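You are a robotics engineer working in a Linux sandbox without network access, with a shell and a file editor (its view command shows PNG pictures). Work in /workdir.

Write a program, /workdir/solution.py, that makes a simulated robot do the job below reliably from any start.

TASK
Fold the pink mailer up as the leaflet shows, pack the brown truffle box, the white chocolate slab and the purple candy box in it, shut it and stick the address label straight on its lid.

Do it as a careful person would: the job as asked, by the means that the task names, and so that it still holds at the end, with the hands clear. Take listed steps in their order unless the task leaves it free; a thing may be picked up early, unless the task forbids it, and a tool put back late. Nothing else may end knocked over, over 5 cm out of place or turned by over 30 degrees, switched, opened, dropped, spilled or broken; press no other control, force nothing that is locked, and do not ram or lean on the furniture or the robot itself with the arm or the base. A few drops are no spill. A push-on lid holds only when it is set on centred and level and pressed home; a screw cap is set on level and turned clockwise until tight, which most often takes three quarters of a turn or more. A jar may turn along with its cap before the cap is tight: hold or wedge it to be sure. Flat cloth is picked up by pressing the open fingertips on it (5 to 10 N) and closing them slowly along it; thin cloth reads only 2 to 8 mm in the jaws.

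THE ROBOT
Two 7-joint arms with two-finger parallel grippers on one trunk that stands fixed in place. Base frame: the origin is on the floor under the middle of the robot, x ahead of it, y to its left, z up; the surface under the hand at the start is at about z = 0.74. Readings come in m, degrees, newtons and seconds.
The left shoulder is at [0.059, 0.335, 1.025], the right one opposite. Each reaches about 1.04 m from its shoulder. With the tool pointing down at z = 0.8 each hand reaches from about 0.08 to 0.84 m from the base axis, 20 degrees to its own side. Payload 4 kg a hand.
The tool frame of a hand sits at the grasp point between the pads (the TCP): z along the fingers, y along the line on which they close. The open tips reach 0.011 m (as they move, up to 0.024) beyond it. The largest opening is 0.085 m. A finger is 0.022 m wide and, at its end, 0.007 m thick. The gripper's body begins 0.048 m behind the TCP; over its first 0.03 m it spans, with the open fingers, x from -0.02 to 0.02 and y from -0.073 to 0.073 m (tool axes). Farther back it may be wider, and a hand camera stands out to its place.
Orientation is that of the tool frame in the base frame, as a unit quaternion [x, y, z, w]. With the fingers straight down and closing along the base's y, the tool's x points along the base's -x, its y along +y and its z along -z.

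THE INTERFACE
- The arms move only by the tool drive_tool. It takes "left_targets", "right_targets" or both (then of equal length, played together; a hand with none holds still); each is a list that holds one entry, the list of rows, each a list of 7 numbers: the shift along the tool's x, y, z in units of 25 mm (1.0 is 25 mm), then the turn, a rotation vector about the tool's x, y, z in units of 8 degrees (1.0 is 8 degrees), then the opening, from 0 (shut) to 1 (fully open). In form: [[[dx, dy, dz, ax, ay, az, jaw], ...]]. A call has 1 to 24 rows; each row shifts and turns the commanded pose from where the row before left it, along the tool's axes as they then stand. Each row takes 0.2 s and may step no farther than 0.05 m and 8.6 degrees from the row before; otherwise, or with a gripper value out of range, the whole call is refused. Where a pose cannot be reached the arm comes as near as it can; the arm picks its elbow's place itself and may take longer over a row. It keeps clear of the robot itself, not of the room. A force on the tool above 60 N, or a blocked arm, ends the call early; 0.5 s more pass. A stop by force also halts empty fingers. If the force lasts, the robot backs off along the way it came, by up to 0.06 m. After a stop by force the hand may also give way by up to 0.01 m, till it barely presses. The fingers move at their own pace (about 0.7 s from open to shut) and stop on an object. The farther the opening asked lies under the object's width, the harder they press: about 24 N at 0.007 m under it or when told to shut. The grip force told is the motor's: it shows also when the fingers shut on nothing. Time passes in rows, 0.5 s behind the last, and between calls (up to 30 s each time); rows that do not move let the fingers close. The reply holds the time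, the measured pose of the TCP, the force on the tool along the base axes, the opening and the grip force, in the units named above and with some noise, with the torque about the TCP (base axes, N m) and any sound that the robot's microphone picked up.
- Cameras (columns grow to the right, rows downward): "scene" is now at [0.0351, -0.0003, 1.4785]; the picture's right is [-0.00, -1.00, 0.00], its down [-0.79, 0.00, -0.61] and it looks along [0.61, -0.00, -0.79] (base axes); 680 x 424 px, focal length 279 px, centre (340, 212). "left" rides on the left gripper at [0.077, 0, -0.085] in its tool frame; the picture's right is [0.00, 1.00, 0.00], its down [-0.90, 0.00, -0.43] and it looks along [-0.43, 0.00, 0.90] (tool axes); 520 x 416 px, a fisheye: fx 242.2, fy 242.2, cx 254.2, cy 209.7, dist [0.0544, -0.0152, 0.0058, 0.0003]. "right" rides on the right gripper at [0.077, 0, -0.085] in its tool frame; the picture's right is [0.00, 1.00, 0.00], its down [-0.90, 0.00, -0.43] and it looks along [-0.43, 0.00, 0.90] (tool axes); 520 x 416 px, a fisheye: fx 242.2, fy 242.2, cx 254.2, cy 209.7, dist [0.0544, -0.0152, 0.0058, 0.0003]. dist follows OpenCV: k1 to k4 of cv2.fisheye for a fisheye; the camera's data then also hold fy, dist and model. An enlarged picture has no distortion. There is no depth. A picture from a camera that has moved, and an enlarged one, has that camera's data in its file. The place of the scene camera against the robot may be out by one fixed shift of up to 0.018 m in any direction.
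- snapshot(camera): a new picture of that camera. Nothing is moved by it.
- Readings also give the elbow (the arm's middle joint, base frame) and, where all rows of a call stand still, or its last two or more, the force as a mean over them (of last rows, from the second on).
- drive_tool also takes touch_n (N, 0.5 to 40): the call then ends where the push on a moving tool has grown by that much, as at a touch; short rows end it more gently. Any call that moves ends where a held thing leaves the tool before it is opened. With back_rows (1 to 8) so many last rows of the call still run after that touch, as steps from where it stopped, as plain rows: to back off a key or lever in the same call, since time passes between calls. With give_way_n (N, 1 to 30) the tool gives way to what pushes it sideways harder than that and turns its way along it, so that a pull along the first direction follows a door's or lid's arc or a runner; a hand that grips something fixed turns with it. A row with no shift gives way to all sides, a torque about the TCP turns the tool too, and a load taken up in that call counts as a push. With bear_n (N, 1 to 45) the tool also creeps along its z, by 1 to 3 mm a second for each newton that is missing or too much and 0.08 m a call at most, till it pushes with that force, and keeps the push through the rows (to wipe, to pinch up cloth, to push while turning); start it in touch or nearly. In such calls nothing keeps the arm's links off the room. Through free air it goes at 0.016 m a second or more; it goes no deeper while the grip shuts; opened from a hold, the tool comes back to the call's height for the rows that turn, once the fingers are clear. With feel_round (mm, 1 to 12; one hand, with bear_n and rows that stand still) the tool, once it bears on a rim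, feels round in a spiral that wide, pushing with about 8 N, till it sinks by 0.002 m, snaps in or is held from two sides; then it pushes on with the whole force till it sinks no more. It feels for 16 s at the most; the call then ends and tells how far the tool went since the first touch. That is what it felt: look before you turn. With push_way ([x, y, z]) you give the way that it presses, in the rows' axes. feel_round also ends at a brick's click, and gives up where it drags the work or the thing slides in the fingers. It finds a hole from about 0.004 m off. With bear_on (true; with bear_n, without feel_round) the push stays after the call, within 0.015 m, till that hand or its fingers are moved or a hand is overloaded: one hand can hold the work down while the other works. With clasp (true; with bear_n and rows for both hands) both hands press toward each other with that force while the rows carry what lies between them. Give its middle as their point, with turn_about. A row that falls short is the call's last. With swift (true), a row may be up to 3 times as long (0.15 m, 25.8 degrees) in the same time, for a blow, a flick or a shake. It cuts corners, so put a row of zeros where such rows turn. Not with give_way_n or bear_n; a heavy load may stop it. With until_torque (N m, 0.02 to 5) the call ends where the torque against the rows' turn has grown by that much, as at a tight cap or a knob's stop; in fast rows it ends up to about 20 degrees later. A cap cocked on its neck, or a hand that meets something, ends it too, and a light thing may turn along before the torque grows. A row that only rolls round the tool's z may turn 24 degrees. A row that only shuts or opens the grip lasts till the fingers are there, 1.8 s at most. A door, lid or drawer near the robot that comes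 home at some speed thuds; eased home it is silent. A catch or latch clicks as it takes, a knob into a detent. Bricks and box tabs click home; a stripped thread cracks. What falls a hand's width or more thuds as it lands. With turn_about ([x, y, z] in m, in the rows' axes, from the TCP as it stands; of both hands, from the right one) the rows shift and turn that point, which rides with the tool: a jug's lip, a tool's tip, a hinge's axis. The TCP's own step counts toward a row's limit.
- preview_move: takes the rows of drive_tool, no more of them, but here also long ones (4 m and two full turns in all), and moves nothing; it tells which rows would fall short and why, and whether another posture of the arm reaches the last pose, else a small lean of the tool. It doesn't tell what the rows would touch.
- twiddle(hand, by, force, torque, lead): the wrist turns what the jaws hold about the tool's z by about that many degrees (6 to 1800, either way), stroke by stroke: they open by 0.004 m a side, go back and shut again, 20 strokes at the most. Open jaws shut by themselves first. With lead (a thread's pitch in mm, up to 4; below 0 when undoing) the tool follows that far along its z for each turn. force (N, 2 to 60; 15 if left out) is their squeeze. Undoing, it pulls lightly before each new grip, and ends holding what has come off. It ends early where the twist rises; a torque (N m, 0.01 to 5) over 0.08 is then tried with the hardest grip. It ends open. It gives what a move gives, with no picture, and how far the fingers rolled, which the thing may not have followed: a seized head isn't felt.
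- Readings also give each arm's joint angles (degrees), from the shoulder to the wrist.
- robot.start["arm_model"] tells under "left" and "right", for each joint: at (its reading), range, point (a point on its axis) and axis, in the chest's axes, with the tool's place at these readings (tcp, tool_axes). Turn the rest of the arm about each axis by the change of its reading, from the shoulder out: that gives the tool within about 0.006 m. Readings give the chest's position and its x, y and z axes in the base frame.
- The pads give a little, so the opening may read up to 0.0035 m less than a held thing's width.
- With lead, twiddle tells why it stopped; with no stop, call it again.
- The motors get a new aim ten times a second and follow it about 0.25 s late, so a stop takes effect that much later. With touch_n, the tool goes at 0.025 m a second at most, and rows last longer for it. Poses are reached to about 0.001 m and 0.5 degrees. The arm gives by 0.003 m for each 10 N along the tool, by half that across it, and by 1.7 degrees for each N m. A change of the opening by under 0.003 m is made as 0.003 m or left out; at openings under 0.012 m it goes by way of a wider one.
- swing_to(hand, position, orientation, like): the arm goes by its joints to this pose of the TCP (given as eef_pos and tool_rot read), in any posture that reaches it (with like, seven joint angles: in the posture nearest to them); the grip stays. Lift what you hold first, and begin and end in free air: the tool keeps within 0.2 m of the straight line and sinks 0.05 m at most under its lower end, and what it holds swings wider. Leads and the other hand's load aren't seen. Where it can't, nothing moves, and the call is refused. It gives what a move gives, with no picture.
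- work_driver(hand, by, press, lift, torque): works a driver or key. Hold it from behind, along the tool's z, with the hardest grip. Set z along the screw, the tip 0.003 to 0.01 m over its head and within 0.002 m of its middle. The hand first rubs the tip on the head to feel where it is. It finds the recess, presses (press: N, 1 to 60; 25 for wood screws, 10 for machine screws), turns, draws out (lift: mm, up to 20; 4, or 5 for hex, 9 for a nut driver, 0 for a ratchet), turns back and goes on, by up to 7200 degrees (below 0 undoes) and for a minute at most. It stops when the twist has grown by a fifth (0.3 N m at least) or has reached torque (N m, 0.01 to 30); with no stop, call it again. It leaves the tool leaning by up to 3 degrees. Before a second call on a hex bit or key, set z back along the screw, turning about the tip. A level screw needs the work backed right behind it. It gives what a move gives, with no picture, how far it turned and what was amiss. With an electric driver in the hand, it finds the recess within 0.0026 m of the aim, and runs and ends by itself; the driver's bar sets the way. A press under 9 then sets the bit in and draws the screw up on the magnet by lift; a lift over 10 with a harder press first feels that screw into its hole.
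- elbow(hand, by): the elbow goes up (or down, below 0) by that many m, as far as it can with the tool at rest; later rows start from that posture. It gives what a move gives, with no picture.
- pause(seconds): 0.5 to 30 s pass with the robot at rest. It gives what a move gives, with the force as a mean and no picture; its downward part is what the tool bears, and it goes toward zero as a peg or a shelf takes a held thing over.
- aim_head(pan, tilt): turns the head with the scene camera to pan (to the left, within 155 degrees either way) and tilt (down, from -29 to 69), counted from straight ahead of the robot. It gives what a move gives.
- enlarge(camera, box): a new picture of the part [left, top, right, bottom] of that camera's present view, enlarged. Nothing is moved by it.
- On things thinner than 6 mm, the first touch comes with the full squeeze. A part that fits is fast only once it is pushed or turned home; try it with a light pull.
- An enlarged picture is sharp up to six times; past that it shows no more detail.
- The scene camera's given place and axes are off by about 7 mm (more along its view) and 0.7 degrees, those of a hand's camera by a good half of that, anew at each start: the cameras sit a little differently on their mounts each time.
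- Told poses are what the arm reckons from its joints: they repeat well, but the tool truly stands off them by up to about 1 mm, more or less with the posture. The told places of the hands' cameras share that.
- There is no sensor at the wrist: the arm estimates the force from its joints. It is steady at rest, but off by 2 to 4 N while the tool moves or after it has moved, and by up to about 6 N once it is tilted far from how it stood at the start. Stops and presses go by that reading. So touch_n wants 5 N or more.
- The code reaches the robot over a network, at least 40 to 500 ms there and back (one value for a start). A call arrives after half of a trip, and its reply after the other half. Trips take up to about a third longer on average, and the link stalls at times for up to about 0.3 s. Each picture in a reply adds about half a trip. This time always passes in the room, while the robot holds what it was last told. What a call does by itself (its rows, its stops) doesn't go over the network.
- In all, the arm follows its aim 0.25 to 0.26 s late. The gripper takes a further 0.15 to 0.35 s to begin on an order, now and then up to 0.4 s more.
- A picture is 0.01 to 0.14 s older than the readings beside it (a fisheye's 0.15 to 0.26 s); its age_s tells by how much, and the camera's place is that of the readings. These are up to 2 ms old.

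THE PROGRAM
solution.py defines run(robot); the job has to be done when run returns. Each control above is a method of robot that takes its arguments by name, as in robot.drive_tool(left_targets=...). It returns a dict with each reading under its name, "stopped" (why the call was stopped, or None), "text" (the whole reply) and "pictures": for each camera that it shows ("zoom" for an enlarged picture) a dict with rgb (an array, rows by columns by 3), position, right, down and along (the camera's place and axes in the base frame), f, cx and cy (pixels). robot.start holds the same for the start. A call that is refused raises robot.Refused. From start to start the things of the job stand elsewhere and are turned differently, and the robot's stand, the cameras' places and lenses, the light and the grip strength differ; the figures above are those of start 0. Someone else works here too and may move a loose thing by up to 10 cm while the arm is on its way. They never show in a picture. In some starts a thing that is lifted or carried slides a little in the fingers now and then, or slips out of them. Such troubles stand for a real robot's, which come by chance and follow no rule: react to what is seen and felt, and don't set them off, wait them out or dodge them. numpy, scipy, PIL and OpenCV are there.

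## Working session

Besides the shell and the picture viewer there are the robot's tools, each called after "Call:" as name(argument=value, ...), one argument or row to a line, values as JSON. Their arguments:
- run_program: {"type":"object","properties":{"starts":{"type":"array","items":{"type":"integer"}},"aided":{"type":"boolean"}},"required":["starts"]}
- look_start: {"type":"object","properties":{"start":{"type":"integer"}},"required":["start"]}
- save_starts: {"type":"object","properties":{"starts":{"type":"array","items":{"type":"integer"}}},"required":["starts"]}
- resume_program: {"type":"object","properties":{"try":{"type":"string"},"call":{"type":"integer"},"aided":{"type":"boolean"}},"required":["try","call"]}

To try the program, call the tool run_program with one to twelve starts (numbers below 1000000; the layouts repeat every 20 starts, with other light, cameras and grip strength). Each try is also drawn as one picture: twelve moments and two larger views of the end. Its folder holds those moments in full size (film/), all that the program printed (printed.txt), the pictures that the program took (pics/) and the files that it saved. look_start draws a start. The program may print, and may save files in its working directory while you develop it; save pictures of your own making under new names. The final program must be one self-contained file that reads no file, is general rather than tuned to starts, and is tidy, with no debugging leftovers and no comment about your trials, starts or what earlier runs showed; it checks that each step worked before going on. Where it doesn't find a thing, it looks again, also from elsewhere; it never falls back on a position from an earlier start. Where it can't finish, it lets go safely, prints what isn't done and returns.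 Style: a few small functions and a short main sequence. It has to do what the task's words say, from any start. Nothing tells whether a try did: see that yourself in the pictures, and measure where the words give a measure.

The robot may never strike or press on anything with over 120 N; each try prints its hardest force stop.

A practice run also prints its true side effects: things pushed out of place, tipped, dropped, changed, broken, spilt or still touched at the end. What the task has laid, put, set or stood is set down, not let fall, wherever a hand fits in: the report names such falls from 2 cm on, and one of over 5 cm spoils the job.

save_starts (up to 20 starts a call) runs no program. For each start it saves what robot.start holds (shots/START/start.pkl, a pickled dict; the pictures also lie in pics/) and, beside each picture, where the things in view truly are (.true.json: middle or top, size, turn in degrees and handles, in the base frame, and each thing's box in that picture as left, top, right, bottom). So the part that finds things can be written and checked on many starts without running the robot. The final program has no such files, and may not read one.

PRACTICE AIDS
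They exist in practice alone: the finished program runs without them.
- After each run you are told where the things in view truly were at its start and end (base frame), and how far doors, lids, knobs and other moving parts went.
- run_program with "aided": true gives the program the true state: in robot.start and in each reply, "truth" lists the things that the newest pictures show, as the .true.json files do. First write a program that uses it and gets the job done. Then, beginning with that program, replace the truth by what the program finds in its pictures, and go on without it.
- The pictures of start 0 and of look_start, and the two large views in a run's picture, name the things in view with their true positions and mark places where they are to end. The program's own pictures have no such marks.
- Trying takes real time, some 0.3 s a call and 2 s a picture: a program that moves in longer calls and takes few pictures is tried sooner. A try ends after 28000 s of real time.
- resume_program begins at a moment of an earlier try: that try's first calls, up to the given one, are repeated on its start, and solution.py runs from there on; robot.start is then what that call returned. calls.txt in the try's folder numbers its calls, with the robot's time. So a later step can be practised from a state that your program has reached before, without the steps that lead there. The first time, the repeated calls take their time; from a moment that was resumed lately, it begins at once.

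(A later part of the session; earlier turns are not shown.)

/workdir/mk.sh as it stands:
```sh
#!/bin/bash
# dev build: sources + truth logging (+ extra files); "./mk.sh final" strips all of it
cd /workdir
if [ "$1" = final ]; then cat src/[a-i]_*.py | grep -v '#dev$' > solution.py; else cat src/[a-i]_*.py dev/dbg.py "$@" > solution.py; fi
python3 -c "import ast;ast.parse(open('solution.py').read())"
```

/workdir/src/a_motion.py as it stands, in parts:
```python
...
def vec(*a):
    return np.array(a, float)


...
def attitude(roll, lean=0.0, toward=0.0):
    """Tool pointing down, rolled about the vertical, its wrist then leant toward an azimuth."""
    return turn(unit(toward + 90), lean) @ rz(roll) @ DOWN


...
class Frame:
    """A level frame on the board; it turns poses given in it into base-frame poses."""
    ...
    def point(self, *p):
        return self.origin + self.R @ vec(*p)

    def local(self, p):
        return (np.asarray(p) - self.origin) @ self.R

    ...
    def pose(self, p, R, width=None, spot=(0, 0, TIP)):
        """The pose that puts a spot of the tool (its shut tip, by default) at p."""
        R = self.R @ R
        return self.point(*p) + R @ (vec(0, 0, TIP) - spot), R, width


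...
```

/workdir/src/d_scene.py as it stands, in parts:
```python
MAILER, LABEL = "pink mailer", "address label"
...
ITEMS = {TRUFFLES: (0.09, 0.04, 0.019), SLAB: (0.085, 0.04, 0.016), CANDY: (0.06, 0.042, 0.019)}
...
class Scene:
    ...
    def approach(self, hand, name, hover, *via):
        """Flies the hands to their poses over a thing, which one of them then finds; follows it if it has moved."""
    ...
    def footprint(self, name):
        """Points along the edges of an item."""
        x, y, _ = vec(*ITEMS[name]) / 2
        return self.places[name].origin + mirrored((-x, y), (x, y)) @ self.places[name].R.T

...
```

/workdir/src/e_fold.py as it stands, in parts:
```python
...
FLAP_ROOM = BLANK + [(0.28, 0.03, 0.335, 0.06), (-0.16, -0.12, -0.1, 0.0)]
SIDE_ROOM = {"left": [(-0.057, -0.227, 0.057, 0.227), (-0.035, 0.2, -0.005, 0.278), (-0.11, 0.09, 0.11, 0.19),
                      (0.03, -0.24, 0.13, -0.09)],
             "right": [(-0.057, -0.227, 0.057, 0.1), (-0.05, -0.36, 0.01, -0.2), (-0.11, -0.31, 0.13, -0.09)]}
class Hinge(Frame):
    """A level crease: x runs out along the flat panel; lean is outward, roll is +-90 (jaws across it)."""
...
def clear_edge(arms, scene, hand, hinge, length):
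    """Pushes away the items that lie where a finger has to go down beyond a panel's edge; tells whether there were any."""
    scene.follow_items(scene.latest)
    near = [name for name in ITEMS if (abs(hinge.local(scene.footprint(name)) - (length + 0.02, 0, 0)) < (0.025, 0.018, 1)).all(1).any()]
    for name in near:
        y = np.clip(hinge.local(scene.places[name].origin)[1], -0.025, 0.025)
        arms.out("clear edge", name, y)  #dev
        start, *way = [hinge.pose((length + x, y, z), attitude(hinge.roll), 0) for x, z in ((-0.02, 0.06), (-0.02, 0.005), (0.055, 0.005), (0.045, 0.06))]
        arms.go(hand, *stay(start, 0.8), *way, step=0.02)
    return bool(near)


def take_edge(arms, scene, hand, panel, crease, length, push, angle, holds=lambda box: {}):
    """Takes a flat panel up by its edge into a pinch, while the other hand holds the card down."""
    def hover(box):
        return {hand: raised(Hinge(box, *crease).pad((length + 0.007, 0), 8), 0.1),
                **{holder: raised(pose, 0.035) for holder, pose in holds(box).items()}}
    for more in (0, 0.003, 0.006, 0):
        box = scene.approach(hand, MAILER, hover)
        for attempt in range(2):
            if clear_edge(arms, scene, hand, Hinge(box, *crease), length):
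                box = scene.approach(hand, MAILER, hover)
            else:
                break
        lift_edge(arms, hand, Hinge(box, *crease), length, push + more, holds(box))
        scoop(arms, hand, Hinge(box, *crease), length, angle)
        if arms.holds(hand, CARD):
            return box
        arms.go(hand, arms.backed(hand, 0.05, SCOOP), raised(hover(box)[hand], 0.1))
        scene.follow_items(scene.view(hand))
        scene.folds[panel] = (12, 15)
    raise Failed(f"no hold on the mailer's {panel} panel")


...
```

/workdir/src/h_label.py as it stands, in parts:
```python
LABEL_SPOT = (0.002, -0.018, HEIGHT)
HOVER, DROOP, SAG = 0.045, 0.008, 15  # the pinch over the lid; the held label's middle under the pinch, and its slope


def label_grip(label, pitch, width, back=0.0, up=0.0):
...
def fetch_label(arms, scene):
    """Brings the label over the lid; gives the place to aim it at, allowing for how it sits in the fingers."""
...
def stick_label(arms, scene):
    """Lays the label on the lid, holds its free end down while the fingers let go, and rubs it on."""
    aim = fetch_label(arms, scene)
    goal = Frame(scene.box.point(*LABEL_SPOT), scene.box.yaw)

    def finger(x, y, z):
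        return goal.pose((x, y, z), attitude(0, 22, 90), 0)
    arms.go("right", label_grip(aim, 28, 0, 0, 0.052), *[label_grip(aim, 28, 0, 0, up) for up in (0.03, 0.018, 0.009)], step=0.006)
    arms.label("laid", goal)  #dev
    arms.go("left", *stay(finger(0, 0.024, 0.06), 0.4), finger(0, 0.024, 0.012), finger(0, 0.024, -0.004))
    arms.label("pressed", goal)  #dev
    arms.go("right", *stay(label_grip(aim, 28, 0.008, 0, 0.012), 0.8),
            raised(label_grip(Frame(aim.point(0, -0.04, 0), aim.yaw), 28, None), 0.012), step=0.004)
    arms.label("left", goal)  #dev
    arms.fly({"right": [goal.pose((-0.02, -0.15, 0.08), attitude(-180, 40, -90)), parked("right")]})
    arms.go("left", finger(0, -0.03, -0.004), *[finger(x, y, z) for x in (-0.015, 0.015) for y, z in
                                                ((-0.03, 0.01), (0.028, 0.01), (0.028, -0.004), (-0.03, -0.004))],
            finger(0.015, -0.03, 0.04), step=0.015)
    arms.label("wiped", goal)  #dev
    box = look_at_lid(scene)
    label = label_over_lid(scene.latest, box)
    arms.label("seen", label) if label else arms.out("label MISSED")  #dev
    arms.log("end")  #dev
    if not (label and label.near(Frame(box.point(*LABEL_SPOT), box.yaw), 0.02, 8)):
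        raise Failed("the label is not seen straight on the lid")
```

```bash
cd /workdir; python3 - <<'E'
p='src/e_fold.py'; s=open(p).read()
s=s.replace('''        for attempt in range(2):
            if clear_edge(arms, scene, hand, Hinge(box, *crease), length):
                box = scene.approach(hand, MAILER, hover)
            else:
                break
''','''        if clear_edge(arms, scene, hand, Hinge(box, *crease), length):
            box = scene.approach(hand, MAILER, hover)
''')
s=s.replace('''        start, *way = [hinge.pose((length + x, y, z), attitude(hinge.roll), 0) for x, z in ((-0.02, 0.06), (-0.02, 0.005), (0.055, 0.005), (0.045, 0.06))]
''','''        start, *way = [hinge.pose((length + x, y, z), attitude(hinge.roll), 0)
                       for x, z in ((-0.02, 0.06), (-0.02, 0.005), (0.055, 0.005), (0.045, 0.06))]
''')
open(p,'w').write(s)
p='src/h_label.py'; s=open(p).read()
s=s.replace('''    aim = fetch_label(arms, scene)
    goal = Frame(scene.box.point(*LABEL_SPOT), scene.box.yaw)
''','''    aim = fetch_label(arms, scene)
    aim, goal = Frame(aim.origin, aim.yaw - TWIST), Frame(scene.box.point(*LABEL_SPOT), scene.box.yaw)
''')
s=s.replace('''and its slope
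''','''and its slope
TWIST = 1.5                           # the label turns by this much as the fingers tilt to lay it
''')
open(p,'w').write(s)
E
cat > dev/lane.py <<'E'

# puts the card's edge against an item, as if that had been moved there
_roomy=roomy
def roomy(scene,shape,x,y,yaw,turns=(0,),poses=()):
    goal=_roomy(scene,shape,x,y,yaw,turns,poses)
    edge=(0.285,0.05) if shape is FLAP_ROOM else (-0.02,0.227) if shape is SIDE_ROOM["left"] else None
    if edge:
        out=vec(1,0) if shape is FLAP_ROOM else vec(0,1)
        P=np.vstack([goal.local(scene.footprint(n))[:,:2] for n in ITEMS])-edge-0.012*out
        d=P[np.linalg.norm(P,axis=1).argmin()]
        scene.arms.out('LANE shift',d*1000)
        if np.linalg.norm(d)<0.065: goal=Frame(goal.point(*d,0),goal.yaw)
    return goal
E
./mk.sh dev/lane.py; for n in $(seq 0 19); do echo $n; done | xargs -P2 -I{} sh -c 'python3 dev/fake.py {} -v 2>&1 | grep -E "LANE|clear edge| IK " | tr "\n" ";" | sed "s/^/{}: /" | cut -c1-400; echo'
```

```text
0: LANE shift [52.6 37.5];clear edge brown truffle box 0.02;LANE shift [22.2 75.5];

1: LANE shift [26.6 36.1];clear edge white chocolate slab 0.02;LANE shift [-34.9  44.1];clear edge brown truffle box -0.01;fold_side:1024/fold_ears:933 | left IK -65 ALL;

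2: LANE shift [66.1 29.4];LANE shift [-15.1  64.4];

3: LANE shift [ 39. -64.];LANE shift [-54.5  18.8];clear edge brown truffle box 0.02;

4: LANE shift [ 54.4 -23.9];clear edge brown truffle box -0.02;LANE shift [79.5 74.2];

5: LANE shift [ 77.2 -33.9];LANE shift [-38.2  55.3];

6: LANE shift [ 63.7 -16.1];LANE shift [62.  64.9];

7: LANE shift [12.8 68.5];LANE shift [36.3 45.9];clear edge purple candy box -0.02;

8: LANE shift [ 37.  -37.1];clear edge white chocolate slab -0.02;LANE shift [101.6  36.1];

9: LANE shift [54.8  5.7];clear edge white chocolate slab 0.01;LANE shift [-26.8  37.5];clear edge purple candy box 0.02;

10: LANE shift [ 70.9 -14.3];LANE shift [-38.2  61. ];

11: LANE shift [67.2 52.6];LANE shift [ 20.1 102.9];

12: LANE shift [ 47.2 -59.1];LANE shift [-16.1  58.8];clear edge brown truffle box 0.02;

13: LANE shift [ 9.3 54.4];clear edge brown truffle box 0.02;LANE shift [-31.2  15.4];clear edge brown truffle box 0.02;

14: LANE shift [-1.3 42.4];clear edge white chocolate slab 0.02;LANE shift [36.6 39.6];clear edge white chocolate slab -0.02;

15: LANE shift [ 23.9 -40.2];clear edge brown truffle box -0.02;LANE shift [-37.   54.4];

16: LANE shift [-9.5 58.3];clear edge white chocolate slab 0.02;LANE shift [-23.8   4.9];clear edge white chocolate slab 0.02;

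17: LANE shift [-5.9 54.4];clear edge brown truffle box 0.02;LANE shift [-51.5  -4.4];clear edge brown truffle box 0.02;

18: LANE shift [   7. -108.];LANE shift [150.3  -6.5];

19: LANE shift [39.4 35.4];clear edge brown truffle box 0.02;LANE shift [-50.4  51.1];
```

Call:
run_program(
  starts=[129,133,134,136,137,123],
  aided=true,
)

```text
start 129: the program ran to its end; ended at 560 s after 222 calls; force stops 0; side effects: none; picture: runs/062_start129/film.png
truly, at the start (base frame, m): pink mailer middle [0.549, -0.051, 0.749], turned 0.0 degrees; brown truffle box middle [0.639, 0.343, 0.757], turned 98.0 degrees; pink mailer inside top [0.549, -0.047, 0.751], turned 0.0 degrees; white chocolate slab middle [0.476, 0.308, 0.756], turned -105.0 degrees; purple candy box middle [0.374, 0.26, 0.757], turned 17.0 degrees; address label middle [0.513, -0.34, 0.824], turned -90.0 degrees; pink mailer front wall middle [0.55, -0.138, 0.749], turned to 0.0 degrees (shut 90.0, open 0.0); pink mailer left front ear middle [0.435, -0.138, 0.749], turned to -0.0 degrees (shut 90.0, open 0.0); parcel board middle [0.56, -0.02, 0.744], turned -90.0 degrees; pink mailer left outer wall middle [0.424, -0.052, 0.749], turned to -0.0 degrees (shut 90.0, open 0.0); pink mailer right front ear middle [0.665, -0.137, 0.749], turned to -0.0 degrees (shut 90.0, open 0.0); pink mailer left wall top middle [0.389, -0.052, 0.749], turned to -0.0 degrees (shut 90.0, open 0.0); pink mailer back wall middle [0.548, 0.037, 0.749], turned to -0.0 degrees (shut 90.0, open 0.0); pink mailer right outer wall middle [0.674, -0.05, 0.749], turned to 0.0 degrees (shut 90.0, open 0.0); pink mailer left back ear middle [0.433, 0.035, 0.749], turned to 0.0 degrees (shut 90.0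, open 0.0); label feeder middle [0.571, -0.34, 0.785], turned -90.0 degrees
truly, at the end (base frame, m): pink mailer inside top [0.508, -0.02, 0.751], turned -89.0 degrees; address label middle [0.508, -0.041, 0.812], turned -89.0 degrees; label feeder middle [0.572, -0.34, 0.785], turned -90.0 degrees; pink mailer right wall top middle [0.506, -0.11, 0.812], turned to 92.4 degrees (shut 90.0, open 0.0); red checked napkin middle [0.743, 0.513, 0.76], its own corners [[0.638, 0.537, 0.741], [0.693, 0.462, 0.741], [0.704, 0.434, 0.741], [0.854, 0.583, 0.741]], 26% lying open; pink t-shirt middle [0.716, -0.579, 0.772], its own corners (two of the hem, then the upper outer ends) [[0.721, -0.658, 0.741], [0.712, -0.586, 0.741], [0.814, -0.529, 0.741], [0.639, -0.633, 0.741]], the middle of its top edge [0.738, -0.495, 0.745], 20% lying open; pink mailer right outer wall middle [0.506, -0.113, 0.781], turned to 89.6 degrees (shut 90.0, open 0.0); pink mailer right inner wall middle [0.506, -0.106, 0.781], turned to 86.9 degrees (shut 90.0, open 0.0); pink mailer right lid wing middle [0.507, -0.101, 0.787], turned to 91.0 degrees (shut 90.0, open 0.0); pink mailer left wall top middle [0.503, 0.07, 0.812], turned to 91.2 degrees (shut 90.0, open 0.0); pink mailer left outer wall middle [0.503, 0.074, 0.781], turned to 89.6 degrees (shut 90.0, open 0.0); pink mailer left inner wall middle [0.503, 0.067, 0.781], turned to 88.2 degrees (shut 90.0, open 0.0); pink mailer lid middle [0.505, -0.02, 0.81], turned to 91.5 degrees (shut 90.0, open 0.0)
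truly, parts that move: pink mailer front wall turns from 90 (shut) to 0 (open) degrees: 0 at the start, 0 to 90 on the way, 89.4 at the end; pink mailer left front ear turns from 90 (shut) to 0 (open) degrees: -0 at the start, -0 to 160.6 on the way, 89.5 at the end; pink mailer left outer wall turns from 90 (shut) to 0 (open) degrees: -0 at the start, -3.8 to 90.3 on the way, 89.6 at the end; pink mailer right front ear turns from 90 (shut) to 0 (open) degrees: -0 at the start, -0 to 158.3 on the way, 89.5 at the end; pink mailer left wall top turns from 90 (shut) to 0 (open) degrees: -0 at the start, -0.8 to 98.9 on the way, 91.2 at the end; pink mailer back wall turns from 90 (shut) to 0 (open) degrees: -0 at the start, -0.1 to 162.6 on the way, 90.9 at the end; pink mailer right outer wall turns from 90 (shut) to 0 (open) degrees: 0 at the start, -0.1 to 90.4 on the way, 89.6 at the end; pink mailer left back ear turns from 90 (shut) to 0 (open) degrees: 0 at the start, -78.2 to 161.8 on the way, 89.5 at the end

start 133: the program ran to its end; ended at 295 s after 110 calls; force stops 0; side effects: none; picture: runs/062_start133/film.png
truly, at the start (base frame, m): pink mailer middle [0.493, 0.034, 0.749], turned -104.0 degrees; brown truffle box middle [0.411, 0.318, 0.757], turned -84.0 degrees; pink mailer inside top [0.497, 0.033, 0.751], turned -104.0 degrees; white chocolate slab middle [0.492, 0.4, 0.756], turned 102.0 degrees; purple candy box middle [0.583, 0.355, 0.757], turned -116.0 degrees; address label middle [0.521, -0.291, 0.824], turned -89.0 degrees; pink mailer right outer wall middle [0.462, -0.087, 0.749], turned to 0.0 degrees (shut 90.0, open 0.0); pink mailer right wall top middle [0.454, -0.121, 0.749], turned to -0.0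 degrees (shut 90.0, open 0.0); pink mailer right inner wall middle [0.445, -0.154, 0.749], turned to -0.0 degrees (shut 90.0, open 0.0); pink mailer right front ear middle [0.381, -0.056, 0.749], turned to -0.0 degrees (shut 90.0, open 0.0); pink mailer right back ear middle [0.549, -0.099, 0.749], turned to 0.0 degrees (shut 90.0, open 0.0); pink mailer front wall middle [0.408, 0.055, 0.749], turned to 0.0 degrees (shut 90.0, open 0.0); pink mailer back wall middle [0.578, 0.012, 0.749], turned to -0.0 degrees (shut 90.0, open 0.0); parcel board middle [0.565, 0.03, 0.744], turned -89.0 degrees; pink mailer right lid wing middle [0.636, -0.111, 0.749], turned to 0.0 degrees (shut 90.0, open 0.0); label feeder middle [0.579, -0.29, 0.785], turned -89.0 degrees
truly, at the end (base frame, m): pink mailer middle [0.482, 0.041, 0.749], turned -82.0 degrees; brown truffle box middle [0.415, 0.385, 0.757], turned -91.0 degrees; pink mailer inside top [0.486, 0.042, 0.751], turned -82.0 degrees; white chocolate slab middle [0.493, 0.4, 0.756], turned 102.0 degrees; purple candy box middle [0.584, 0.355, 0.757], turned -116.0 degrees; address label middle [0.522, -0.291, 0.823], turned -89.0 degrees; label feeder middle [0.58, -0.29, 0.785], turned -89.0 degrees; pink mailer left lid wing middle [0.522, 0.141, 0.862], turned to 59.8 degrees (shut 90.0, open 0.0); pink mailer left wall top middle [0.466, 0.166, 0.807], turned to 30.0 degrees (shut 90.0, open 0.0); pink mailer left inner wall middle [0.469, 0.136, 0.82], turned to 73.5 degrees (shut 90.0, open 0.0); pink t-shirt middle [0.716, -0.529, 0.772], its own corners (two of the hem, then the upper outer ends) [[0.72, -0.608, 0.741], [0.712, -0.536, 0.741], [0.814, -0.48, 0.741], [0.639, -0.584, 0.741]], the middle of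 its top edge [0.738, -0.445, 0.745], 20% lying open; pink mailer left back ear middle [0.513, 0.138, 0.786], turned to 84.2 degrees (shut 90.0, open 0.0); pink mailer left outer wall middle [0.468, 0.15, 0.777], turned to 59.0 degrees (shut 90.0, open 0.0); pink mailer tuck flap middle [0.546, 0.05, 0.946], turned to 0.3 degrees (shut 90.0, open 0.0); pink mailer right inner wall middle [0.508, -0.151, 0.75], turned to 0.5 degrees (shut 90.0, open 0.0); pink mailer left front ear middle [0.419, 0.123, 0.788], turned to 89.7 degrees (shut 90.0, open 0.0)
truly, parts that move: pink mailer right outer wall turns from 90 (shut) to 0 (open) degrees: 0 at the start, 0 to 1.4 on the way, 0.2 at the end; pink mailer right wall top turns from 90 (shut) to 0 (open) degrees: -0 at the start, -0 to 0.5 on the way, 0.4 at the end; pink mailer right inner wall turns from 90 (shut) to 0 (open) degrees: -0 at the start, -0 to 0.6 on the way, 0.5 at the end; pink mailer right front ear turns from 90 (shut) to 0 (open) degrees: -0 at the start, -1 to -0 on the way, -0.9 at the end; pink mailer right back ear turns from 90 (shut) to 0 (open) degrees: 0 at the start, -20.3 to 0.1 on the way, -14.8 at the end; pink mailer front wall turns from 90 (shut) to 0 (open) degrees: 0 at the start, 0 to 89.7 on the way, 56.5 at the end; pink mailer back wall turns from 90 (shut) to 0 (open) degrees: -0 at the start, -5.2 to 153.2 on the way, 69.8 at the end; pink mailer right lid wing turns from 90 (shut) to 0 (open) degrees: 0 at the start, 0 to 0.1 on the way, 0.1 at the end
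Stopped: the left wall does not lock. Not done: fold the mailer, pack it, shut it, stick the label on.

start 134: the program ran to its end; ended at 564 s after 218 calls; force stops 0; side effects: none; picture: runs/062_start134/film.png
truly, at the start (base frame, m): pink mailer middle [0.393, -0.07, 0.749], turned -70.0 degrees; brown truffle box middle [0.298, 0.215, 0.757], turned 148.0 degrees; pink mailer inside top [0.397, -0.068, 0.751], turned -70.0 degrees; white chocolate slab middle [0.455, 0.206, 0.756], turned 161.0 degrees; purple candy box middle [0.548, 0.308, 0.757], turned 22.0 degrees; address label middle [0.413, -0.39, 0.824], turned -90.0 degrees; pink mailer left lid wing middle [0.521, 0.089, 0.749], turned to 0.0 degrees (shut 90.0, open 0.0); pink mailer left back ear middle [0.435, 0.068, 0.749], turned to 0.0 degrees (shut 90.0, open 0.0); pink mailer left inner wall middle [0.327, 0.113, 0.749], turned to -0.0 degrees (shut 90.0, open 0.0); pink mailer left wall top middle [0.339, 0.08, 0.749], turned to -0.0 degrees (shut 90.0, open 0.0); pink mailer lid middle [0.557, -0.01, 0.749], turned to 0.0 degrees (shut 90.0, open 0.0); pink mailer left outer wall middle [0.35, 0.048, 0.749], turned to 0.0 degrees (shut 90.0, open 0.0); pink mailer tuck flap middle [0.635, 0.018, 0.749], turned to 0.0 degrees (shut 90.0, open 0.0); pink mailer right outer wall middle [0.436, -0.187, 0.749], turned to 0.0 degrees (shut 90.0, open 0.0); pink mailer right wall top middle [0.448, -0.22, 0.749], turned to -0.0 degrees (shut 90.0, open 0.0); pink mailer right front ear middle [0.351, -0.207, 0.749], turned to -0.0 degrees (shut 90.0, open 0.0)
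truly, at the end (base frame, m): pink mailer inside top [0.51, -0.072, 0.751], turned -88.0 degrees; address label middle [0.509, -0.091, 0.812], turned -88.0 degrees; label feeder middle [0.471, -0.389, 0.785], turned -90.0 degrees; red checked napkin middle [0.643, 0.463, 0.76], its own corners [[0.538, 0.487, 0.741], [0.593, 0.412, 0.741], [0.604, 0.384, 0.741], [0.754, 0.533, 0.741]], 26% lying open; pink mailer right wall top middle [0.508, -0.162, 0.812], turned to 91.7 degrees (shut 90.0, open 0.0); pink mailer right outer wall middle [0.509, -0.165, 0.781], turned to 89.6 degrees (shut 90.0, open 0.0); pink mailer right lid wing middle [0.509, -0.153, 0.787], turned to 91.7 degrees (shut 90.0, open 0.0); pink mailer right inner wall middle [0.508, -0.158, 0.781], turned to 87.7 degrees (shut 90.0, open 0.0); pink t-shirt middle [0.616, -0.629, 0.772], its own corners (two of the hem, then the upper outer ends) [[0.621, -0.708, 0.741], [0.612, -0.636, 0.741], [0.714, -0.579, 0.741], [0.539, -0.684, 0.741]], the middle of its top edge [0.638, -0.545, 0.745], 20% lying open; pink mailer lid middle [0.507, -0.072, 0.81], turned to 91.5 degrees (shut 90.0, open 0.0); pink mailer back wall middle [0.562, -0.07, 0.781], turned to 90.9 degrees (shut 90.0, open 0.0); pink mailer front wall middle [0.449, -0.073, 0.781], turned to 89.4 degrees (shut 90.0, open 0.0); pink mailer tuck flap middle [0.452, -0.073, 0.78], turned to 88.1 degrees (shut 90.0, open 0.0); pink mailer left wall top middle [0.503, 0.018, 0.812], turned to 92.4 degrees (shut 90.0, open 0.0); parcel board middle [0.46, -0.069, 0.744], turned -90.0 degrees
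truly, parts that move: pink mailer left lid wing turns from 90 (shut) to 0 (open) degrees: 0 at the start, -0.2 to 152.4 on the way, 95.1 at the end; pink mailer left back ear turns from 90 (shut) to 0 (open) degrees: 0 at the start, -78.5 to 164.2 on the way, 89.5 at the end; pink mailer left inner wall turns from 90 (shut) to 0 (open) degrees: -0 at the start, -0 to 109.3 on the way, 87 at the end; pink mailer left wall top turns from 90 (shut) to 0 (open) degrees: -0 at the start, -1.3 to 99.1 on the way, 92.4 at the end; pink mailer lid turns from 90 (shut) to 0 (open) degrees: 0 at the start, -0.9 to 91.5 on the way, 91.5 at the end; pink mailer left outer wall turns from 90 (shut) to 0 (open) degrees: 0 at the start, -5.8 to 90.2 on the way, 89.6 at the end; pink mailer tuck flap turns from 90 (shut) to 0 (open) degrees: 0 at the start, -0.6 to 115 on the way, 88.1 at the end; pink mailer right outer wall turns from 90 (shut) to 0 (open) degrees: 0 at the start, -0.1 to 90.1 on the way, 89.6 at the end

start 136: the program ran to its end; ended at 165 s after 64 calls; force stops 0; side effects: none; picture: runs/062_start136/film.png
truly, at the start (base frame, m): pink mailer middle [0.515, -0.02, 0.749], turned -90.0 degrees; brown truffle box middle [0.476, 0.357, 0.757], turned 15.0 degrees; pink mailer inside top [0.519, -0.02, 0.751], turned -90.0 degrees; white chocolate slab middle [0.472, 0.258, 0.756], turned -88.0 degrees; purple candy box middle [0.756, 0.256, 0.757], turned 23.0 degrees; address label middle [0.563, -0.34, 0.824], turned -90.0 degrees; pink mailer right front ear middle [0.428, -0.135, 0.749], turned to -0.0 degrees (shut 90.0, open 0.0); pink mailer right outer wall middle [0.515, -0.145, 0.749], turned to 0.0 degrees (shut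 90.0, open 0.0); pink mailer right wall top middle [0.515, -0.18, 0.749], turned to -0.0 degrees (shut 90.0, open 0.0); pink mailer right inner wall middle [0.515, -0.214, 0.749], turned to -0.0 degrees (shut 90.0, open 0.0); pink mailer front wall middle [0.427, -0.02, 0.749], turned to 0.0 degrees (shut 90.0, open 0.0); pink mailer left inner wall middle [0.515, 0.174, 0.749], turned to -0.0 degrees (shut 90.0, open 0.0); pink mailer right back ear middle [0.602, -0.135, 0.749], turned to 0.0 degrees (shut 90.0, open 0.0); pink mailer left wall top middle [0.515, 0.14, 0.749], turned to -0.0 degrees (shut 90.0, open 0.0); pink mailer back wall middle [0.603, -0.02, 0.749], turned to -0.0 degrees (shut 90.0, open 0.0); pink mailer left outer wall middle [0.515, 0.105, 0.749], turned to 0.0 degrees (shut 90.0, open 0.0)
truly, at the end (base frame, m): pink mailer middle [0.453, -0.176, 0.75], turned -9.0 degrees; brown truffle box middle [0.477, 0.394, 0.754], turned 4.0 degrees; pink mailer inside top [0.454, -0.172, 0.751], turned -9.0 degrees; white chocolate slab middle [0.481, 0.33, 0.756], turned -85.0 degrees; purple candy box middle [0.756, 0.256, 0.757], turned 23.0 degrees; address label middle [0.563, -0.34, 0.824], turned -90.0 degrees; label feeder middle [0.621, -0.34, 0.785], turned -90.0 degrees; pink mailer right front ear middle [0.555, -0.266, 0.776], turned to 1.9 degrees (shut 90.0, open 0.0); pink mailer front wall middle [0.441, -0.248, 0.776], turned to 58.5 degrees (shut 90.0, open 0.0); pink mailer right outer wall middle [0.577, -0.197, 0.75], turned to 0.0 degrees (shut 90.0, open 0.0); pink mailer right wall top middle [0.611, -0.203, 0.75], turned to -0.0 degrees (shut 90.0, open 0.0); pink mailer right inner wall middle [0.645, -0.208,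 0.75], turned to -0.0 degrees (shut 90.0, open 0.0); pink mailer left front ear middle [0.328, -0.229, 0.775], turned to 0.0 degrees (shut 90.0, open 0.0); red checked napkin middle [0.793, 0.513, 0.76], its own corners [[0.688, 0.537, 0.741], [0.743, 0.462, 0.741], [0.754, 0.434, 0.741], [0.904, 0.583, 0.741]], 26% lying open; pink t-shirt middle [0.766, -0.579, 0.772], its own corners (two of the hem, then the upper outer ends) [[0.771, -0.658, 0.741], [0.762, -0.586, 0.741], [0.864, -0.529, 0.741], [0.689, -0.633, 0.741]], the middle of its top edge [0.788, -0.495, 0.745], 20% lying open; pink mailer right back ear middle [0.581, -0.11, 0.75], turned to 0.2 degrees (shut 90.0, open 0.0)
truly, parts that move: pink mailer right front ear turns from 90 (shut) to 0 (open) degrees: -0 at the start, -0 to 1.9 on the way, 1.9 at the end; pink mailer right outer wall turns from 90 (shut) to 0 (open) degrees: 0 at the start, 0 to 0.1 on the way, 0 at the end; pink mailer right wall top turns from 90 (shut) to 0 (open) degrees: -0 at the start, -0 to -0 on the way, -0 at the end; pink mailer right inner wall turns from 90 (shut) to 0 (open) degrees: -0 at the start, -0 to -0 on the way, -0 at the end; pink mailer front wall turns from 90 (shut) to 0 (open) degrees: 0 at the start, 0 to 75.1 on the way, 58.5 at the end; pink mailer left inner wall turns from 90 (shut) to 0 (open) degrees: -0 at the start, -0 to -0 on the way, -0 at the end; pink mailer right back ear turns from 90 (shut) to 0 (open) degrees: 0 at the start, 0 to 0.2 on the way, 0.2 at the end; pink mailer left wall top turns from 90 (shut) to 0 (open) degrees: -0 at the start, -1.6 to -0 on the way, -1.1 at the end
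Stopped: no hold on the mailer's flap panel. Not done: fold the mailer, pack it, shut it, stick the label on.

start 137: the program ran to its end; ended at 525 s after 221 calls; force stops 0; side effects: none; picture: runs/062_start137/film.png
truly, at the start (base frame, m): pink mailer middle [0.509, -0.042, 0.749], turned -31.0 degrees; brown truffle box middle [0.383, 0.231, 0.757], turned 97.0 degrees; pink mailer inside top [0.511, -0.038, 0.751], turned -31.0 degrees; white chocolate slab middle [0.483, 0.36, 0.756], turned 67.0 degrees; purple candy box middle [0.594, 0.341, 0.757], turned 38.0 degrees; address label middle [0.463, -0.34, 0.824], turned -90.0 degrees; pink mailer right front ear middle [0.563, -0.175, 0.749], turned to -0.0 degrees (shut 90.0, open 0.0); pink mailer front wall middle [0.464, -0.117, 0.749], turned to 0.0 degrees (shut 90.0, open 0.0); pink mailer right outer wall middle [0.616, -0.106, 0.749], turned to 0.0 degrees (shut 90.0, open 0.0); pink mailer right wall top middle [0.646, -0.124, 0.749], turned to -0.0 degrees (shut 90.0, open 0.0); parcel board middle [0.51, -0.02, 0.744], turned -90.0 degrees; label feeder middle [0.521, -0.34, 0.785], turned -90.0 degrees; pink mailer right inner wall middle [0.676, -0.141, 0.749], turned to -0.0 degrees (shut 90.0, open 0.0); pink mailer right back ear middle [0.652, -0.026, 0.749], turned to 0.0 degrees (shut 90.0, open 0.0); pink mailer left front ear middle [0.366, -0.057, 0.749], turned to -0.0 degrees (shut 90.0, open 0.0); pink mailer back wall middle [0.554, 0.034, 0.749], turned to -0.0 degrees (shut 90.0, open 0.0)
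truly, at the end (base frame, m): pink mailer inside top [0.508, -0.031, 0.751], turned -88.0 degrees; address label middle [0.515, -0.049, 0.812], turned -88.0 degrees; label feeder middle [0.522, -0.339, 0.785], turned -90.0 degrees; red checked napkin middle [0.693, 0.513, 0.76], its own corners [[0.588, 0.537, 0.741], [0.643, 0.462, 0.741], [0.654, 0.434, 0.741], [0.804, 0.583, 0.741]], 26% lying open; pink t-shirt middle [0.666, -0.579, 0.772], its own corners (two of the hem, then the upper outer ends) [[0.671, -0.658, 0.741], [0.662, -0.586, 0.741], [0.764, -0.529, 0.741], [0.589, -0.633, 0.741]], the middle of its top edge [0.688, -0.495, 0.745], 20% lying open; pink mailer right wall top middle [0.508, -0.121, 0.812], turned to 91.4 degrees (shut 90.0, open 0.0); pink mailer right outer wall middle [0.508, -0.125, 0.781], turned to 89.6 degrees (shut 90.0, open 0.0); pink mailer right inner wall middle [0.508, -0.117, 0.781], turned to 87.9 degrees (shut 90.0, open 0.0); pink mailer right lid wing middle [0.509, -0.112, 0.787], turned to 91.6 degrees (shut 90.0, open 0.0); pink mailer left wall top middle [0.501, 0.059, 0.812], turned to 91.6 degrees (shut 90.0, open 0.0); pink mailer left outer wall middle [0.5, 0.062, 0.781], turned to 89.6 degrees (shut 90.0, open 0.0); pink mailer left inner wall middle [0.501, 0.055, 0.781], turned to 87.8 degrees (shut 90.0, open 0.0); pink mailer left lid wing middle [0.502, 0.049, 0.787], turned to 95.1 degrees (shut 90.0, open 0.0); pink mailer lid middle [0.505, -0.031, 0.81], turned to 91.5 degrees (shut 90.0, open 0.0); pink mailer back wall middle [0.56, -0.029, 0.781], turned to 90.9 degrees (shut 90.0, open 0.0)
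truly, parts that move: pink mailer right front ear turns from 90 (shut) to 0 (open) degrees: -0 at the start, -0 to 156.4 on the way, 89.5 at the end; pink mailer front wall turns from 90 (shut) to 0 (open) degrees: 0 at the start, 0 to 90 on the way, 89.4 at the end; pink mailer right outer wall turns from 90 (shut) to 0 (open) degrees: 0 at the start, -0.1 to 90.2 on the way, 89.6 at the end; pink mailer right wall top turns from 90 (shut) to 0 (open) degrees: -0 at the start, -0 to 98.4 on the way, 91.4 at the end; pink mailer right inner wall turns from 90 (shut) to 0 (open) degrees: -0 at the start, -0 to 109.3 on the way, 87.9 at the end; pink mailer right back ear turns from 90 (shut) to 0 (open) degrees: 0 at the start, -39.5 to 172 on the way, 89.5 at the end; pink mailer left front ear turns from 90 (shut) to 0 (open) degrees: -0 at the start, -0 to 155.8 on the way, 89.5 at the end; pink mailer back wall turns from 90 (shut) to 0 (open) degrees: -0 at the start, -0.1 to 162.5 on the way, 90.9 at the end

start 123: the program ran to its end; ended at 525 s after 219 calls; force stops 0; side effects: none; picture: runs/062_start123/film.png
truly, at the start (base frame, m): pink mailer middle [0.415, -0.12, 0.749], turned -90.0 degrees; brown truffle box middle [0.339, 0.172, 0.757], turned 94.0 degrees; pink mailer inside top [0.419, -0.12, 0.751], turned -90.0 degrees; white chocolate slab middle [0.629, 0.175, 0.756], turned 21.0 degrees; purple candy box middle [0.425, 0.246, 0.757], turned 91.0 degrees; address label middle [0.463, -0.44, 0.824], turned -90.0 degrees; pink mailer left inner wall middle [0.415, 0.074, 0.749], turned to -0.0 degrees (shut 90.0, open 0.0); pink mailer left wall top middle [0.415, 0.04, 0.749], turned to -0.0 degrees (shut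 90.0, open 0.0); pink mailer right wall top middle [0.415, -0.28, 0.749], turned to -0.0 degrees (shut 90.0, open 0.0); pink mailer right inner wall middle [0.415, -0.314, 0.749], turned to -0.0 degrees (shut 90.0, open 0.0); pink mailer right back ear middle [0.502, -0.235, 0.749], turned to 0.0 degrees (shut 90.0, open 0.0); pink mailer right outer wall middle [0.415, -0.245, 0.749], turned to 0.0 degrees (shut 90.0, open 0.0); pink mailer left back ear middle [0.502, -0.005, 0.749], turned to 0.0 degrees (shut 90.0, open 0.0); label feeder middle [0.521, -0.44, 0.785], turned -90.0 degrees; pink mailer left outer wall middle [0.415, 0.005, 0.749], turned to 0.0 degrees (shut 90.0, open 0.0); pink mailer left lid wing middle [0.59, -0.015, 0.749], turned to 0.0 degrees (shut 90.0, open 0.0)
truly, at the end (base frame, m): pink mailer inside top [0.51, -0.119, 0.751], turned -87.0 degrees; address label middle [0.517, -0.14, 0.812], turned -87.0 degrees; label feeder middle [0.521, -0.44, 0.785], turned -90.0 degrees; pink mailer right wall top middle [0.511, -0.21, 0.812], turned to 91.8 degrees (shut 90.0, open 0.0); pink mailer right outer wall middle [0.511, -0.213, 0.781], turned to 89.6 degrees (shut 90.0, open 0.0); pink mailer right lid wing middle [0.512, -0.2, 0.787], turned to 93.8 degrees (shut 90.0, open 0.0); pink mailer right inner wall middle [0.511, -0.206, 0.781], turned to 87.6 degrees (shut 90.0, open 0.0); red checked napkin middle [0.693, 0.413, 0.76], its own corners [[0.588, 0.437, 0.741], [0.643, 0.362, 0.741], [0.654, 0.334, 0.741], [0.804, 0.483, 0.741]], 26% lying open; pink mailer lid middle [0.507, -0.12, 0.81], turned to 91.5 degrees (shut 90.0, open 0.0); pink mailer front wall middle [0.449, -0.123, 0.781], turned to 89.4 degrees (shut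 90.0, open 0.0); pink mailer back wall middle [0.562, -0.116, 0.781], turned to 90.9 degrees (shut 90.0, open 0.0); pink mailer tuck flap middle [0.452, -0.123, 0.78], turned to 88.1 degrees (shut 90.0, open 0.0); parcel board middle [0.51, -0.12, 0.744], turned -90.0 degrees; pink t-shirt middle [0.666, -0.679, 0.772], its own corners (two of the hem, then the upper outer ends) [[0.671, -0.758, 0.741], [0.662, -0.686, 0.741], [0.764, -0.629, 0.741], [0.589, -0.733, 0.741]], the middle of its top edge [0.688, -0.595, 0.745], 20% lying open; pink mailer left wall top middle [0.501, -0.03, 0.812], turned to 92.0 degrees (shut 90.0, open 0.0); pink mailer left inner wall middle [0.501, -0.033, 0.781], turned to 87.3 degrees (shut 90.0, open 0.0)
truly, parts that move: pink mailer left inner wall turns from 90 (shut) to 0 (open) degrees: -0 at the start, -0 to 109.8 on the way, 87.3 at the end; pink mailer left wall top turns from 90 (shut) to 0 (open) degrees: -0 at the start, -0.8 to 98.8 on the way, 92 at the end; pink mailer right wall top turns from 90 (shut) to 0 (open) degrees: -0 at the start, -0 to 98.9 on the way, 91.8 at the end; pink mailer right inner wall turns from 90 (shut) to 0 (open) degrees: -0 at the start, -0 to 108.2 on the way, 87.6 at the end; pink mailer right back ear turns from 90 (shut) to 0 (open) degrees: 0 at the start, -39 to 171.8 on the way, 89.5 at the end; pink mailer right outer wall turns from 90 (shut) to 0 (open) degrees: 0 at the start, -0.1 to 90.2 on the way, 89.6 at the end; pink mailer left back ear turns from 90 (shut) to 0 (open) degrees: 0 at the start, -77.6 to 166.5 on the way, 89.5 at the end; pink mailer left outer wall turns from 90 (shut) to 0 (open) degrees: 0 at the start, -6.9 to 90.2 on the way, 89.6 at the end
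```

```bash
cd /workdir; for s in 136 133; do echo == $s; cut -c1-170 runs/062_start$s/log.txt | sed -n '14,75p'; done
```

```text
== 136
  see 07r mailer 1.00 0.1s err -0.5,-0.5,-0.2 was 0.4,1.0,-0.3
  see 07r truffle 0.322 0.6s MISSED was 0.9,0.4,-1.0
  see 07r chocolate 0.220 0.8s MISSED was -1.2,1.1,0.0
  see 07r candy 0.186 0.8s MISSED was 0.6,-2.5,0.0
lift     t54 l 10,-21,11 F-8,6,33 w0.0 r -73,-30,44 F-11,-2,4 w52.8 | d1,0,1 y0 BW=0 FW=44
pinch    t58 l 11,-21,11 F-8,6,34 w0.0 r -65,-30,37 F5,0,-0 w3.0 | d2,0,1 y0 BW=0 FW=74
LANE shift [-13.1  56.5]
way [(0.511, -0.029, 11), (0.492, -0.078, 80)]
turned   t69 r -70,-29,97 F1,-2,-1 w30.0 | d-7,-3,2 y0 BW=0 FW=56
  see 08l mailer 1.01 0.1s err 1.3,-0.6,0.0 was 7.3,3.2,0.0 front=56
  see 08l truffle 0.837 0.6s err 2.3,-2.7,-2.0 was 0.9,0.4,-1.0
  see 08l chocolate 0.924 0.6s err -0.4,2.6,-1.0 was -0.2,1.1,-1.0
  see 08l candy 0.696 0.6s err -1.1,-3.7,-13.0 was 0.6,-2.5,0.0
  see 09l mailer 1.03 0.1s err 1.0,0.7,-0.1 was 1.3,-0.6,0.0 front=53
  see 09l truffle 0.896 0.4s err 1.1,-1.7,-1.0 was 2.3,-2.7,-2.0
  see 09l chocolate 0.787 0.6s err 0.0,5.8,0.0 was -0.4,2.6,-1.0
  see 09l candy 0.173 0.6s MISSED was -1.1,-3.7,-13.0
clear edge white chocolate slab 0.02
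  see 10l mailer 1.07 0.1s err 1.1,0.7,-0.1 was 1.0,0.7,-0.1 front=54
lift     t91 l 231,49,35 F0,0,-1 w50.5 r -15,151,-8 F-1,-2,1 w0.0 | d-30,11,23 y-3 tilt12 BW=1 FW=55 LOW=-7
pinch    t95 l 248,48,22 F-0,-1,-0 w8.0 r -16,151,-7 F-1,-2,3 w0.0 | d-29,10,5 y-2 tilt4 BW=-2 FW=55 LOW=-17 TF=10
  see 11l truffle 0.690 0.6s err 4.1,-2.6,-3.0 was -1.9,-38.4,9.0
  see 11l chocolate 0.877 0.6s err 0.8,3.1,0.0 was 70.2,-9.3,-2.0
  see 11l candy 0.253 0.6s MISSED was -1.1,-3.7,-13.0
  see 12l mailer 0.91 0.2s err 1.3,0.8,0.0 was 22.2,-7.0,1.9 front=56
  see 12l truffle 0.559 0.5s err 3.4,-4.8,-5.0 was 4.1,-2.6,-3.0
  see 12l chocolate 0.894 0.7s err 0.8,1.3,1.0 was 0.8,3.1,0.0
  see 12l candy 0.181 0.7s MISSED was -1.1,-3.7,-13.0
lift     t108 l 229,48,32 F-0,-0,-1 w50.5 r -15,151,-8 F-0,-3,-0 w0.0 | d-30,6,14 y-1 tilt7 BW=2 LOW=-9
pinch    t112 l 248,49,21 F-2,-1,-1 w0.0 r -15,151,-8 F-1,-2,0 w0.0 | d-36,6,8 y-1 tilt4 BW=-0 FW=54 LOW=-12
  see 13l truffle 0.706 0.6s err 2.3,-2.3,-3.0 was 2.4,-4.7,-5.0
  see 13l chocolate 0.834 0.6s err 0.5,1.7,0.0 was 0.8,1.3,1.0
  see 13l candy 0.170 0.6s MISSED was -1.1,-3.7,-13.0
  see 14l mailer 0.91 0.2s err 2.7,0.2,-0.3 was 36.5,-5.4,1.0 front=54
  see 15l mailer 0.90 0.2s err 2.1,0.1,-0.2 was 2.7,0.2,-0.3 front=55
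  see 15l truffle 0.325 0.6s MISSED was 2.3,-2.3,-3.0
  see 15l chocolate 0.945 0.7s err 1.2,1.8,0.0 was 0.5,1.7,0.0
  see 15l candy 0.188 0.7s MISSED was -1.1,-3.7,-13.0
lift     t130 l 227,48,30 F-0,-1,-2 w50.2 r -15,151,-8 F-0,-1,1 w0.0 | d-32,5,12 y-1 tilt7 BW=2 LOW=-8
pinch    t134 l 248,48,21 F-1,-1,-1 w0.0 r -15,151,-8 F-0,-1,1 w0.0 | d-32,4,3 y-1 tilt1 BW=-1 FW=54 LOW=-13
  see 16l truffle 0.656 0.8s err 1.9,-4.5,-4.0 was 2.3,-2.3,-3.0
  see 16l chocolate 0.795 0.8s err 0.5,2.0,-1.0 was 1.2,1.8,0.0
  see 16l candy 0.264 0.8s MISSED was -1.1,-3.7,-13.0
  see 17l mailer 0.90 0.2s err 1.5,0.7,-0.0 was 30.7,-3.0,0.8 front=54
  see 17l truffle 0.317 0.6s MISSED was 1.9,-4.5,-4.0
  see 17l chocolate 0.945 0.8s err 1.1,1.8,0.0 was 0.5,2.0,-1.0
  see 17l candy 0.204 0.8s MISSED was -1.1,-3.7,-13.0
lift     t148 l 231,49,35 F-0,-0,-0 w50.2 r -15,151,-8 F-3,-4,-1 w0.0 | d-13,0,6 y0 tilt3 BW=-0 LOW=-10
pinch    t151 l 247,49,21 F-2,-2,-2 w0.0 r -15,151,-8 F-2,-3,0 w0.0 | d-26,0,4 y4 tilt2 BW=-0 LOW=-11
  see 18l truffle 0.593 0.8s err 2.1,-4.2,-3.0 was 2.0,-4.5,-3.0
  see 18l chocolate 0.914 0.8s err 0.3,1.8,0.0 was 1.1,1.8,0.0
  see 18l candy 0.225 0.8s MISSED was -1.1,-3.7,-13.0
== 133
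  see 07r truffle 0.282 0.6s MISSED was -1.6,-1.5,0.0
  see 07r chocolate 0.302 0.7s MISSED was -0.6,-1.3,0.0
  see 07r candy 0.265 0.8s MISSED was -1.0,1.5,0.0
lift     t48 l 10,-20,10 F-8,3,36 w0.0 r -73,-30,45 F-14,-2,5 w52.0 | d0,1,2 y0 BW=0 FW=46
pinch    t52 l 10,-20,10 F-8,3,37 w0.0 r -65,-29,37 F-1,2,-1 w2.9 | d1,0,2 y0 BW=0 FW=75
LANE shift [ 9.8 56.1]
way [(0.491, 0.026, -1), (0.484, -0.02, 90)]
turned   t62 r -70,-30,97 F0,2,-2 w30.1 | d-3,-3,3 y1 BW=-0 FW=56
  see 08l mailer 0.97 0.1s err 1.5,2.3,-0.7 was 2.9,3.1,-1.0 front=55
  see 08l truffle 0.907 0.5s err -2.3,-1.5,-1.0 was -1.6,-1.5,0.0
  see 08l chocolate 0.931 0.5s err -0.6,-0.6,0.0 was -0.6,-1.3,0.0
  see 08l candy 0.931 0.5s err -0.9,1.4,-1.0 was -1.5,2.4,0.0
  see 09l mailer 1.00 0.1s err 0.6,3.3,-0.7 was 1.5,2.3,-0.7 front=56
  see 09l truffle 0.928 0.5s err -0.8,-1.9,0.0 was -2.3,-1.5,-1.0
  see 09l chocolate 0.964 0.6s err 1.5,-1.4,0.0 was -0.6,-0.6,0.0
  see 09l candy 0.282 0.6s MISSED was -0.9,1.4,-1.0
clear edge brown truffle box 0.02
  see 10l mailer 1.00 0.1s err 0.5,3.3,-0.6 was 0.6,3.3,-0.7 front=57
lift     t83 l 231,51,36 F-3,3,-1 w49.9 r -19,154,1 F-7,8,23 w0.0 | d-13,6,35 y-3 tilt6 BW=-2 FW=56 LIW=9 LOW=-18 TF=11
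pinch    t87 l 241,53,24 F-6,4,4 w3.2 r -16,154,2 F-4,8,24 w0.0 | d-7,4,17 y-1 tilt2 BW=-5 FW=56 LIW=5 LOW=-20 LWT=-6 TF=50
swing    t92 l 60,52,202 F3,1,0 w3.2 r -15,154,1 F-4,8,23 w0.0 | d-5,5,18 y-1 tilt3 BW=51 FW=56 LIW=7 LOW=-24 L=55 TF=-15
peak     t102 l 18,45,21 F19,-0,17 w0.0 r -16,154,4 F-5,8,29 w0.0 | d-23,-0,3 y-7 BW=143 FW=56 LBE=-11 LIW=5 LWT=-24 L=26
held     t108 l 14,45,16 F16,2,25 w0.0 r -16,154,4 F-6,8,30 w0.0 | d-24,-0,2 y-7 BW=153 FW=47 LBE=-44 LIW=5 LWT=-24 L=15
rest     t112 l 136,51,81 F-2,0,1 w0.0 r -16,154,1 F-6,8,23 w0.0 | d-23,3,19 y-7 tilt3 BW=93 FW=46 LBE=-20 LIW=7 LOW=-19 LWT=-7 L=24
  see 11l mailer 0.62 0.7s err -18.7,-0.1,-0.6 was 23.6,0.2,7.4 front=57 back=99 lid=-0
  see 12l mailer 0.62 0.2s err -16.1,-1.0,-0.5 was -18.7,-0.1,-0.6 front=57 back=102 lid=0
  see 12l truffle 0.412 0.8s MISSED was 66.5,-4.8,7.0
  see 12l chocolate 0.254 0.8s MISSED was 1.5,-1.4,0.0
  see 12l candy 0.316 0.8s MISSED was -0.9,1.4,-1.0
  see 13r mailer 0.67 0.3s err 1.8,-2.7,-0.5 was -17.3,0.9,-0.5 front=45 back=102 lid=4
pinch    t129 r -79,-48,32 F0,1,-2 w2.9 | d-2,3,5 y0 tilt1 BW=90 FW=54 L=25 RBE=-20
LANE shift [-33.2  15. ]
way [(0.483, -0.022, 71), (0.466, 0.038, 3)]
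carried  t133 r -56,-48,39 F-1,-2,15 w2.9 | d1,1,2 y0 BW=87 FW=90 L=25 RBE=-20
  see 14l mailer 0.71 0.2s err -0.9,0.7,0.2 was -1.0,-0.7,0.0 back=89 lid=1
ear      t142 l 38,55,20 F-3,-1,-2 w0.0 | d3,-2,3 y-1 BW=74 FW=90 LBE=154 LLW=38 LWT=-6 L=22
ear      t152 l -30,58,19 F-0,-0,-2 w0.0 | d2,-1,2 y-0 BW=74 FW=89 LBE=84 LFE=162 LLW=38 LWT=-6
eared    t156 l -1,151,50 F-1,-2,-0 w0.0 | d2,-1,2 y-0 FW=89 LBE=84 LFE=90 LLW=32 LWT=-6
  see 15l mailer 0.96 0.3s err -1.6,0.6,-0.5 was -1.9,0.7,0.2 back=89 lid=0
  see 15l truffle 0.920 0.5s err -0.7,-0.8,0.0 was 66.5,-4.8,7.0
  see 15l chocolate 0.944 0.7s err 0.5,-1.3,0.0 was 1.5,-1.4,0.0
  see 15l candy 0.231 0.7s MISSED was -0.9,1.4,-1.0
lift     t164 l -20,177,43 F-2,11,5 w51.5 r -55,-50,38 F-1,-3,12 w2.9 | d2,-2,2 y0 FW=89 LBE=84 LFE=90 LIW=-11 LLW=32 LOW=49 LWT=-43
NOTE t165 stopped in row 3 (left hand): the held thing left the tool
pinch    t169 l -20,181,27 F-1,-9,1 w3.2 r -55,-48,38 F-3,-1,15 w2.9 | d2,0,2 y0 BW=74 FW=90 LBE=84 LFE=90 LIW=19 LWT=24
up       t174 l -20,134,91 F-0,-1,0 w30.1 | d3,0,2 y0 FW=90 LBE=84 LFE=90 LIW=8 LLW=41 LOW=56 LWT=6
nudged   t180 l 72,73,103 F-2,-3,0 w0.0 | d3,0,2 y0 BW=81 FW=90 LBE=84 LIW=7 LLW=41 LOW=41 L=23
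  see 16l mailer 0.65 0.3s err -2.7,2.4,0.0 was -2.7,-1.3,-0.5 back=94 lid=1
outer    t190 l -21,123,68 F-2,-1,-1 w49.6 | d3,-3,3 y-0 FW=90 LBE=89 LFE=90 LIW=4 LLW=82 LOW=88
down     t193 l -18,80,30 F-9,9,32 w39.7 | d4,-3,2 y-1 BW=71 FW=89 LBE=99 LFE=106 LIW=50 LLW=92 LOW=91 LWT=56
squeeze  t196 l -20,89,31 F-7,2,15 w35.2 | d4,-3,2 y-0 FW=89 LBE=88 LFE=90 LIW=63 LLW=81 LOW=87 LWT=52
squeeze  t206 l -20,90,31 F-6,2,16 w35.2 | d4,-3,2 y-0 FW=89 LBE=90 LFE=90 LIW=66 LLW=79 LOW=88 LWT=49
squeeze  t215 l -20,90,31 F-5,2,18 w35.2 | d4,-3,2 y-0 FW=89 LBE=93 LFE=90 LIW=66 LLW=78 LOW=89 LWT=49
NOTE t230 stopped in row 6 (left hand): the held thing left the tool
outer    t237 l -19,122,67 F-3,-1,-2 w49.9 | d4,-3,3 y-0 FW=89 LBE=84 LFE=90 LIW=37 LLW=47 LOW=73 LWT=30
down     t241 l -18,73,33 F-12,0,36 w37.6 | d4,-3,2 y-0 BW=70 FW=89 LBE=89 LFE=90 LIW=106 LLW=81 LOW=89 LWT=33
squeeze  t243 l -18,79,34 F-5,-13,17 w32.0 | d4,-0,2 y-1 BW=70 FW=89 LBE=89 LFE=90 LIW=113 LLW=77 LOW=90 LWT=31
squeeze  t248 l -17,79,34 F-6,-12,20 w31.2 | d4,-0,2 y-1 BW=71 FW=89 LBE=89 LFE=90 LIW=113 LLW=77 LOW=90 LWT=32
squeeze  t252 l -17,80,35 F-6,-10,23 w30.4 | d4,-0,2 y-1 BW=71 FW=89 LBE=89 LFE=90 LIW=113 LLW=76 LOW=90 LWT=32
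NOTE t257 stopped in row 6 (left hand): the held thing left the tool
outer    t264 l -20,121,67 F-1,-3,-1 w50.4 | d3,-1,3 y-0 FW=89 LBE=84 LFE=90 LIW=66 LLW=58 LOW=64 LWT=30
down     t267 l -19,75,33 F-11,2,38 w38.7 | d3,-1,2 y-0 BW=66 FW=89 LBE=89 LFE=90 LIW=108 LLW=85 LOW=89 LWT=30
```

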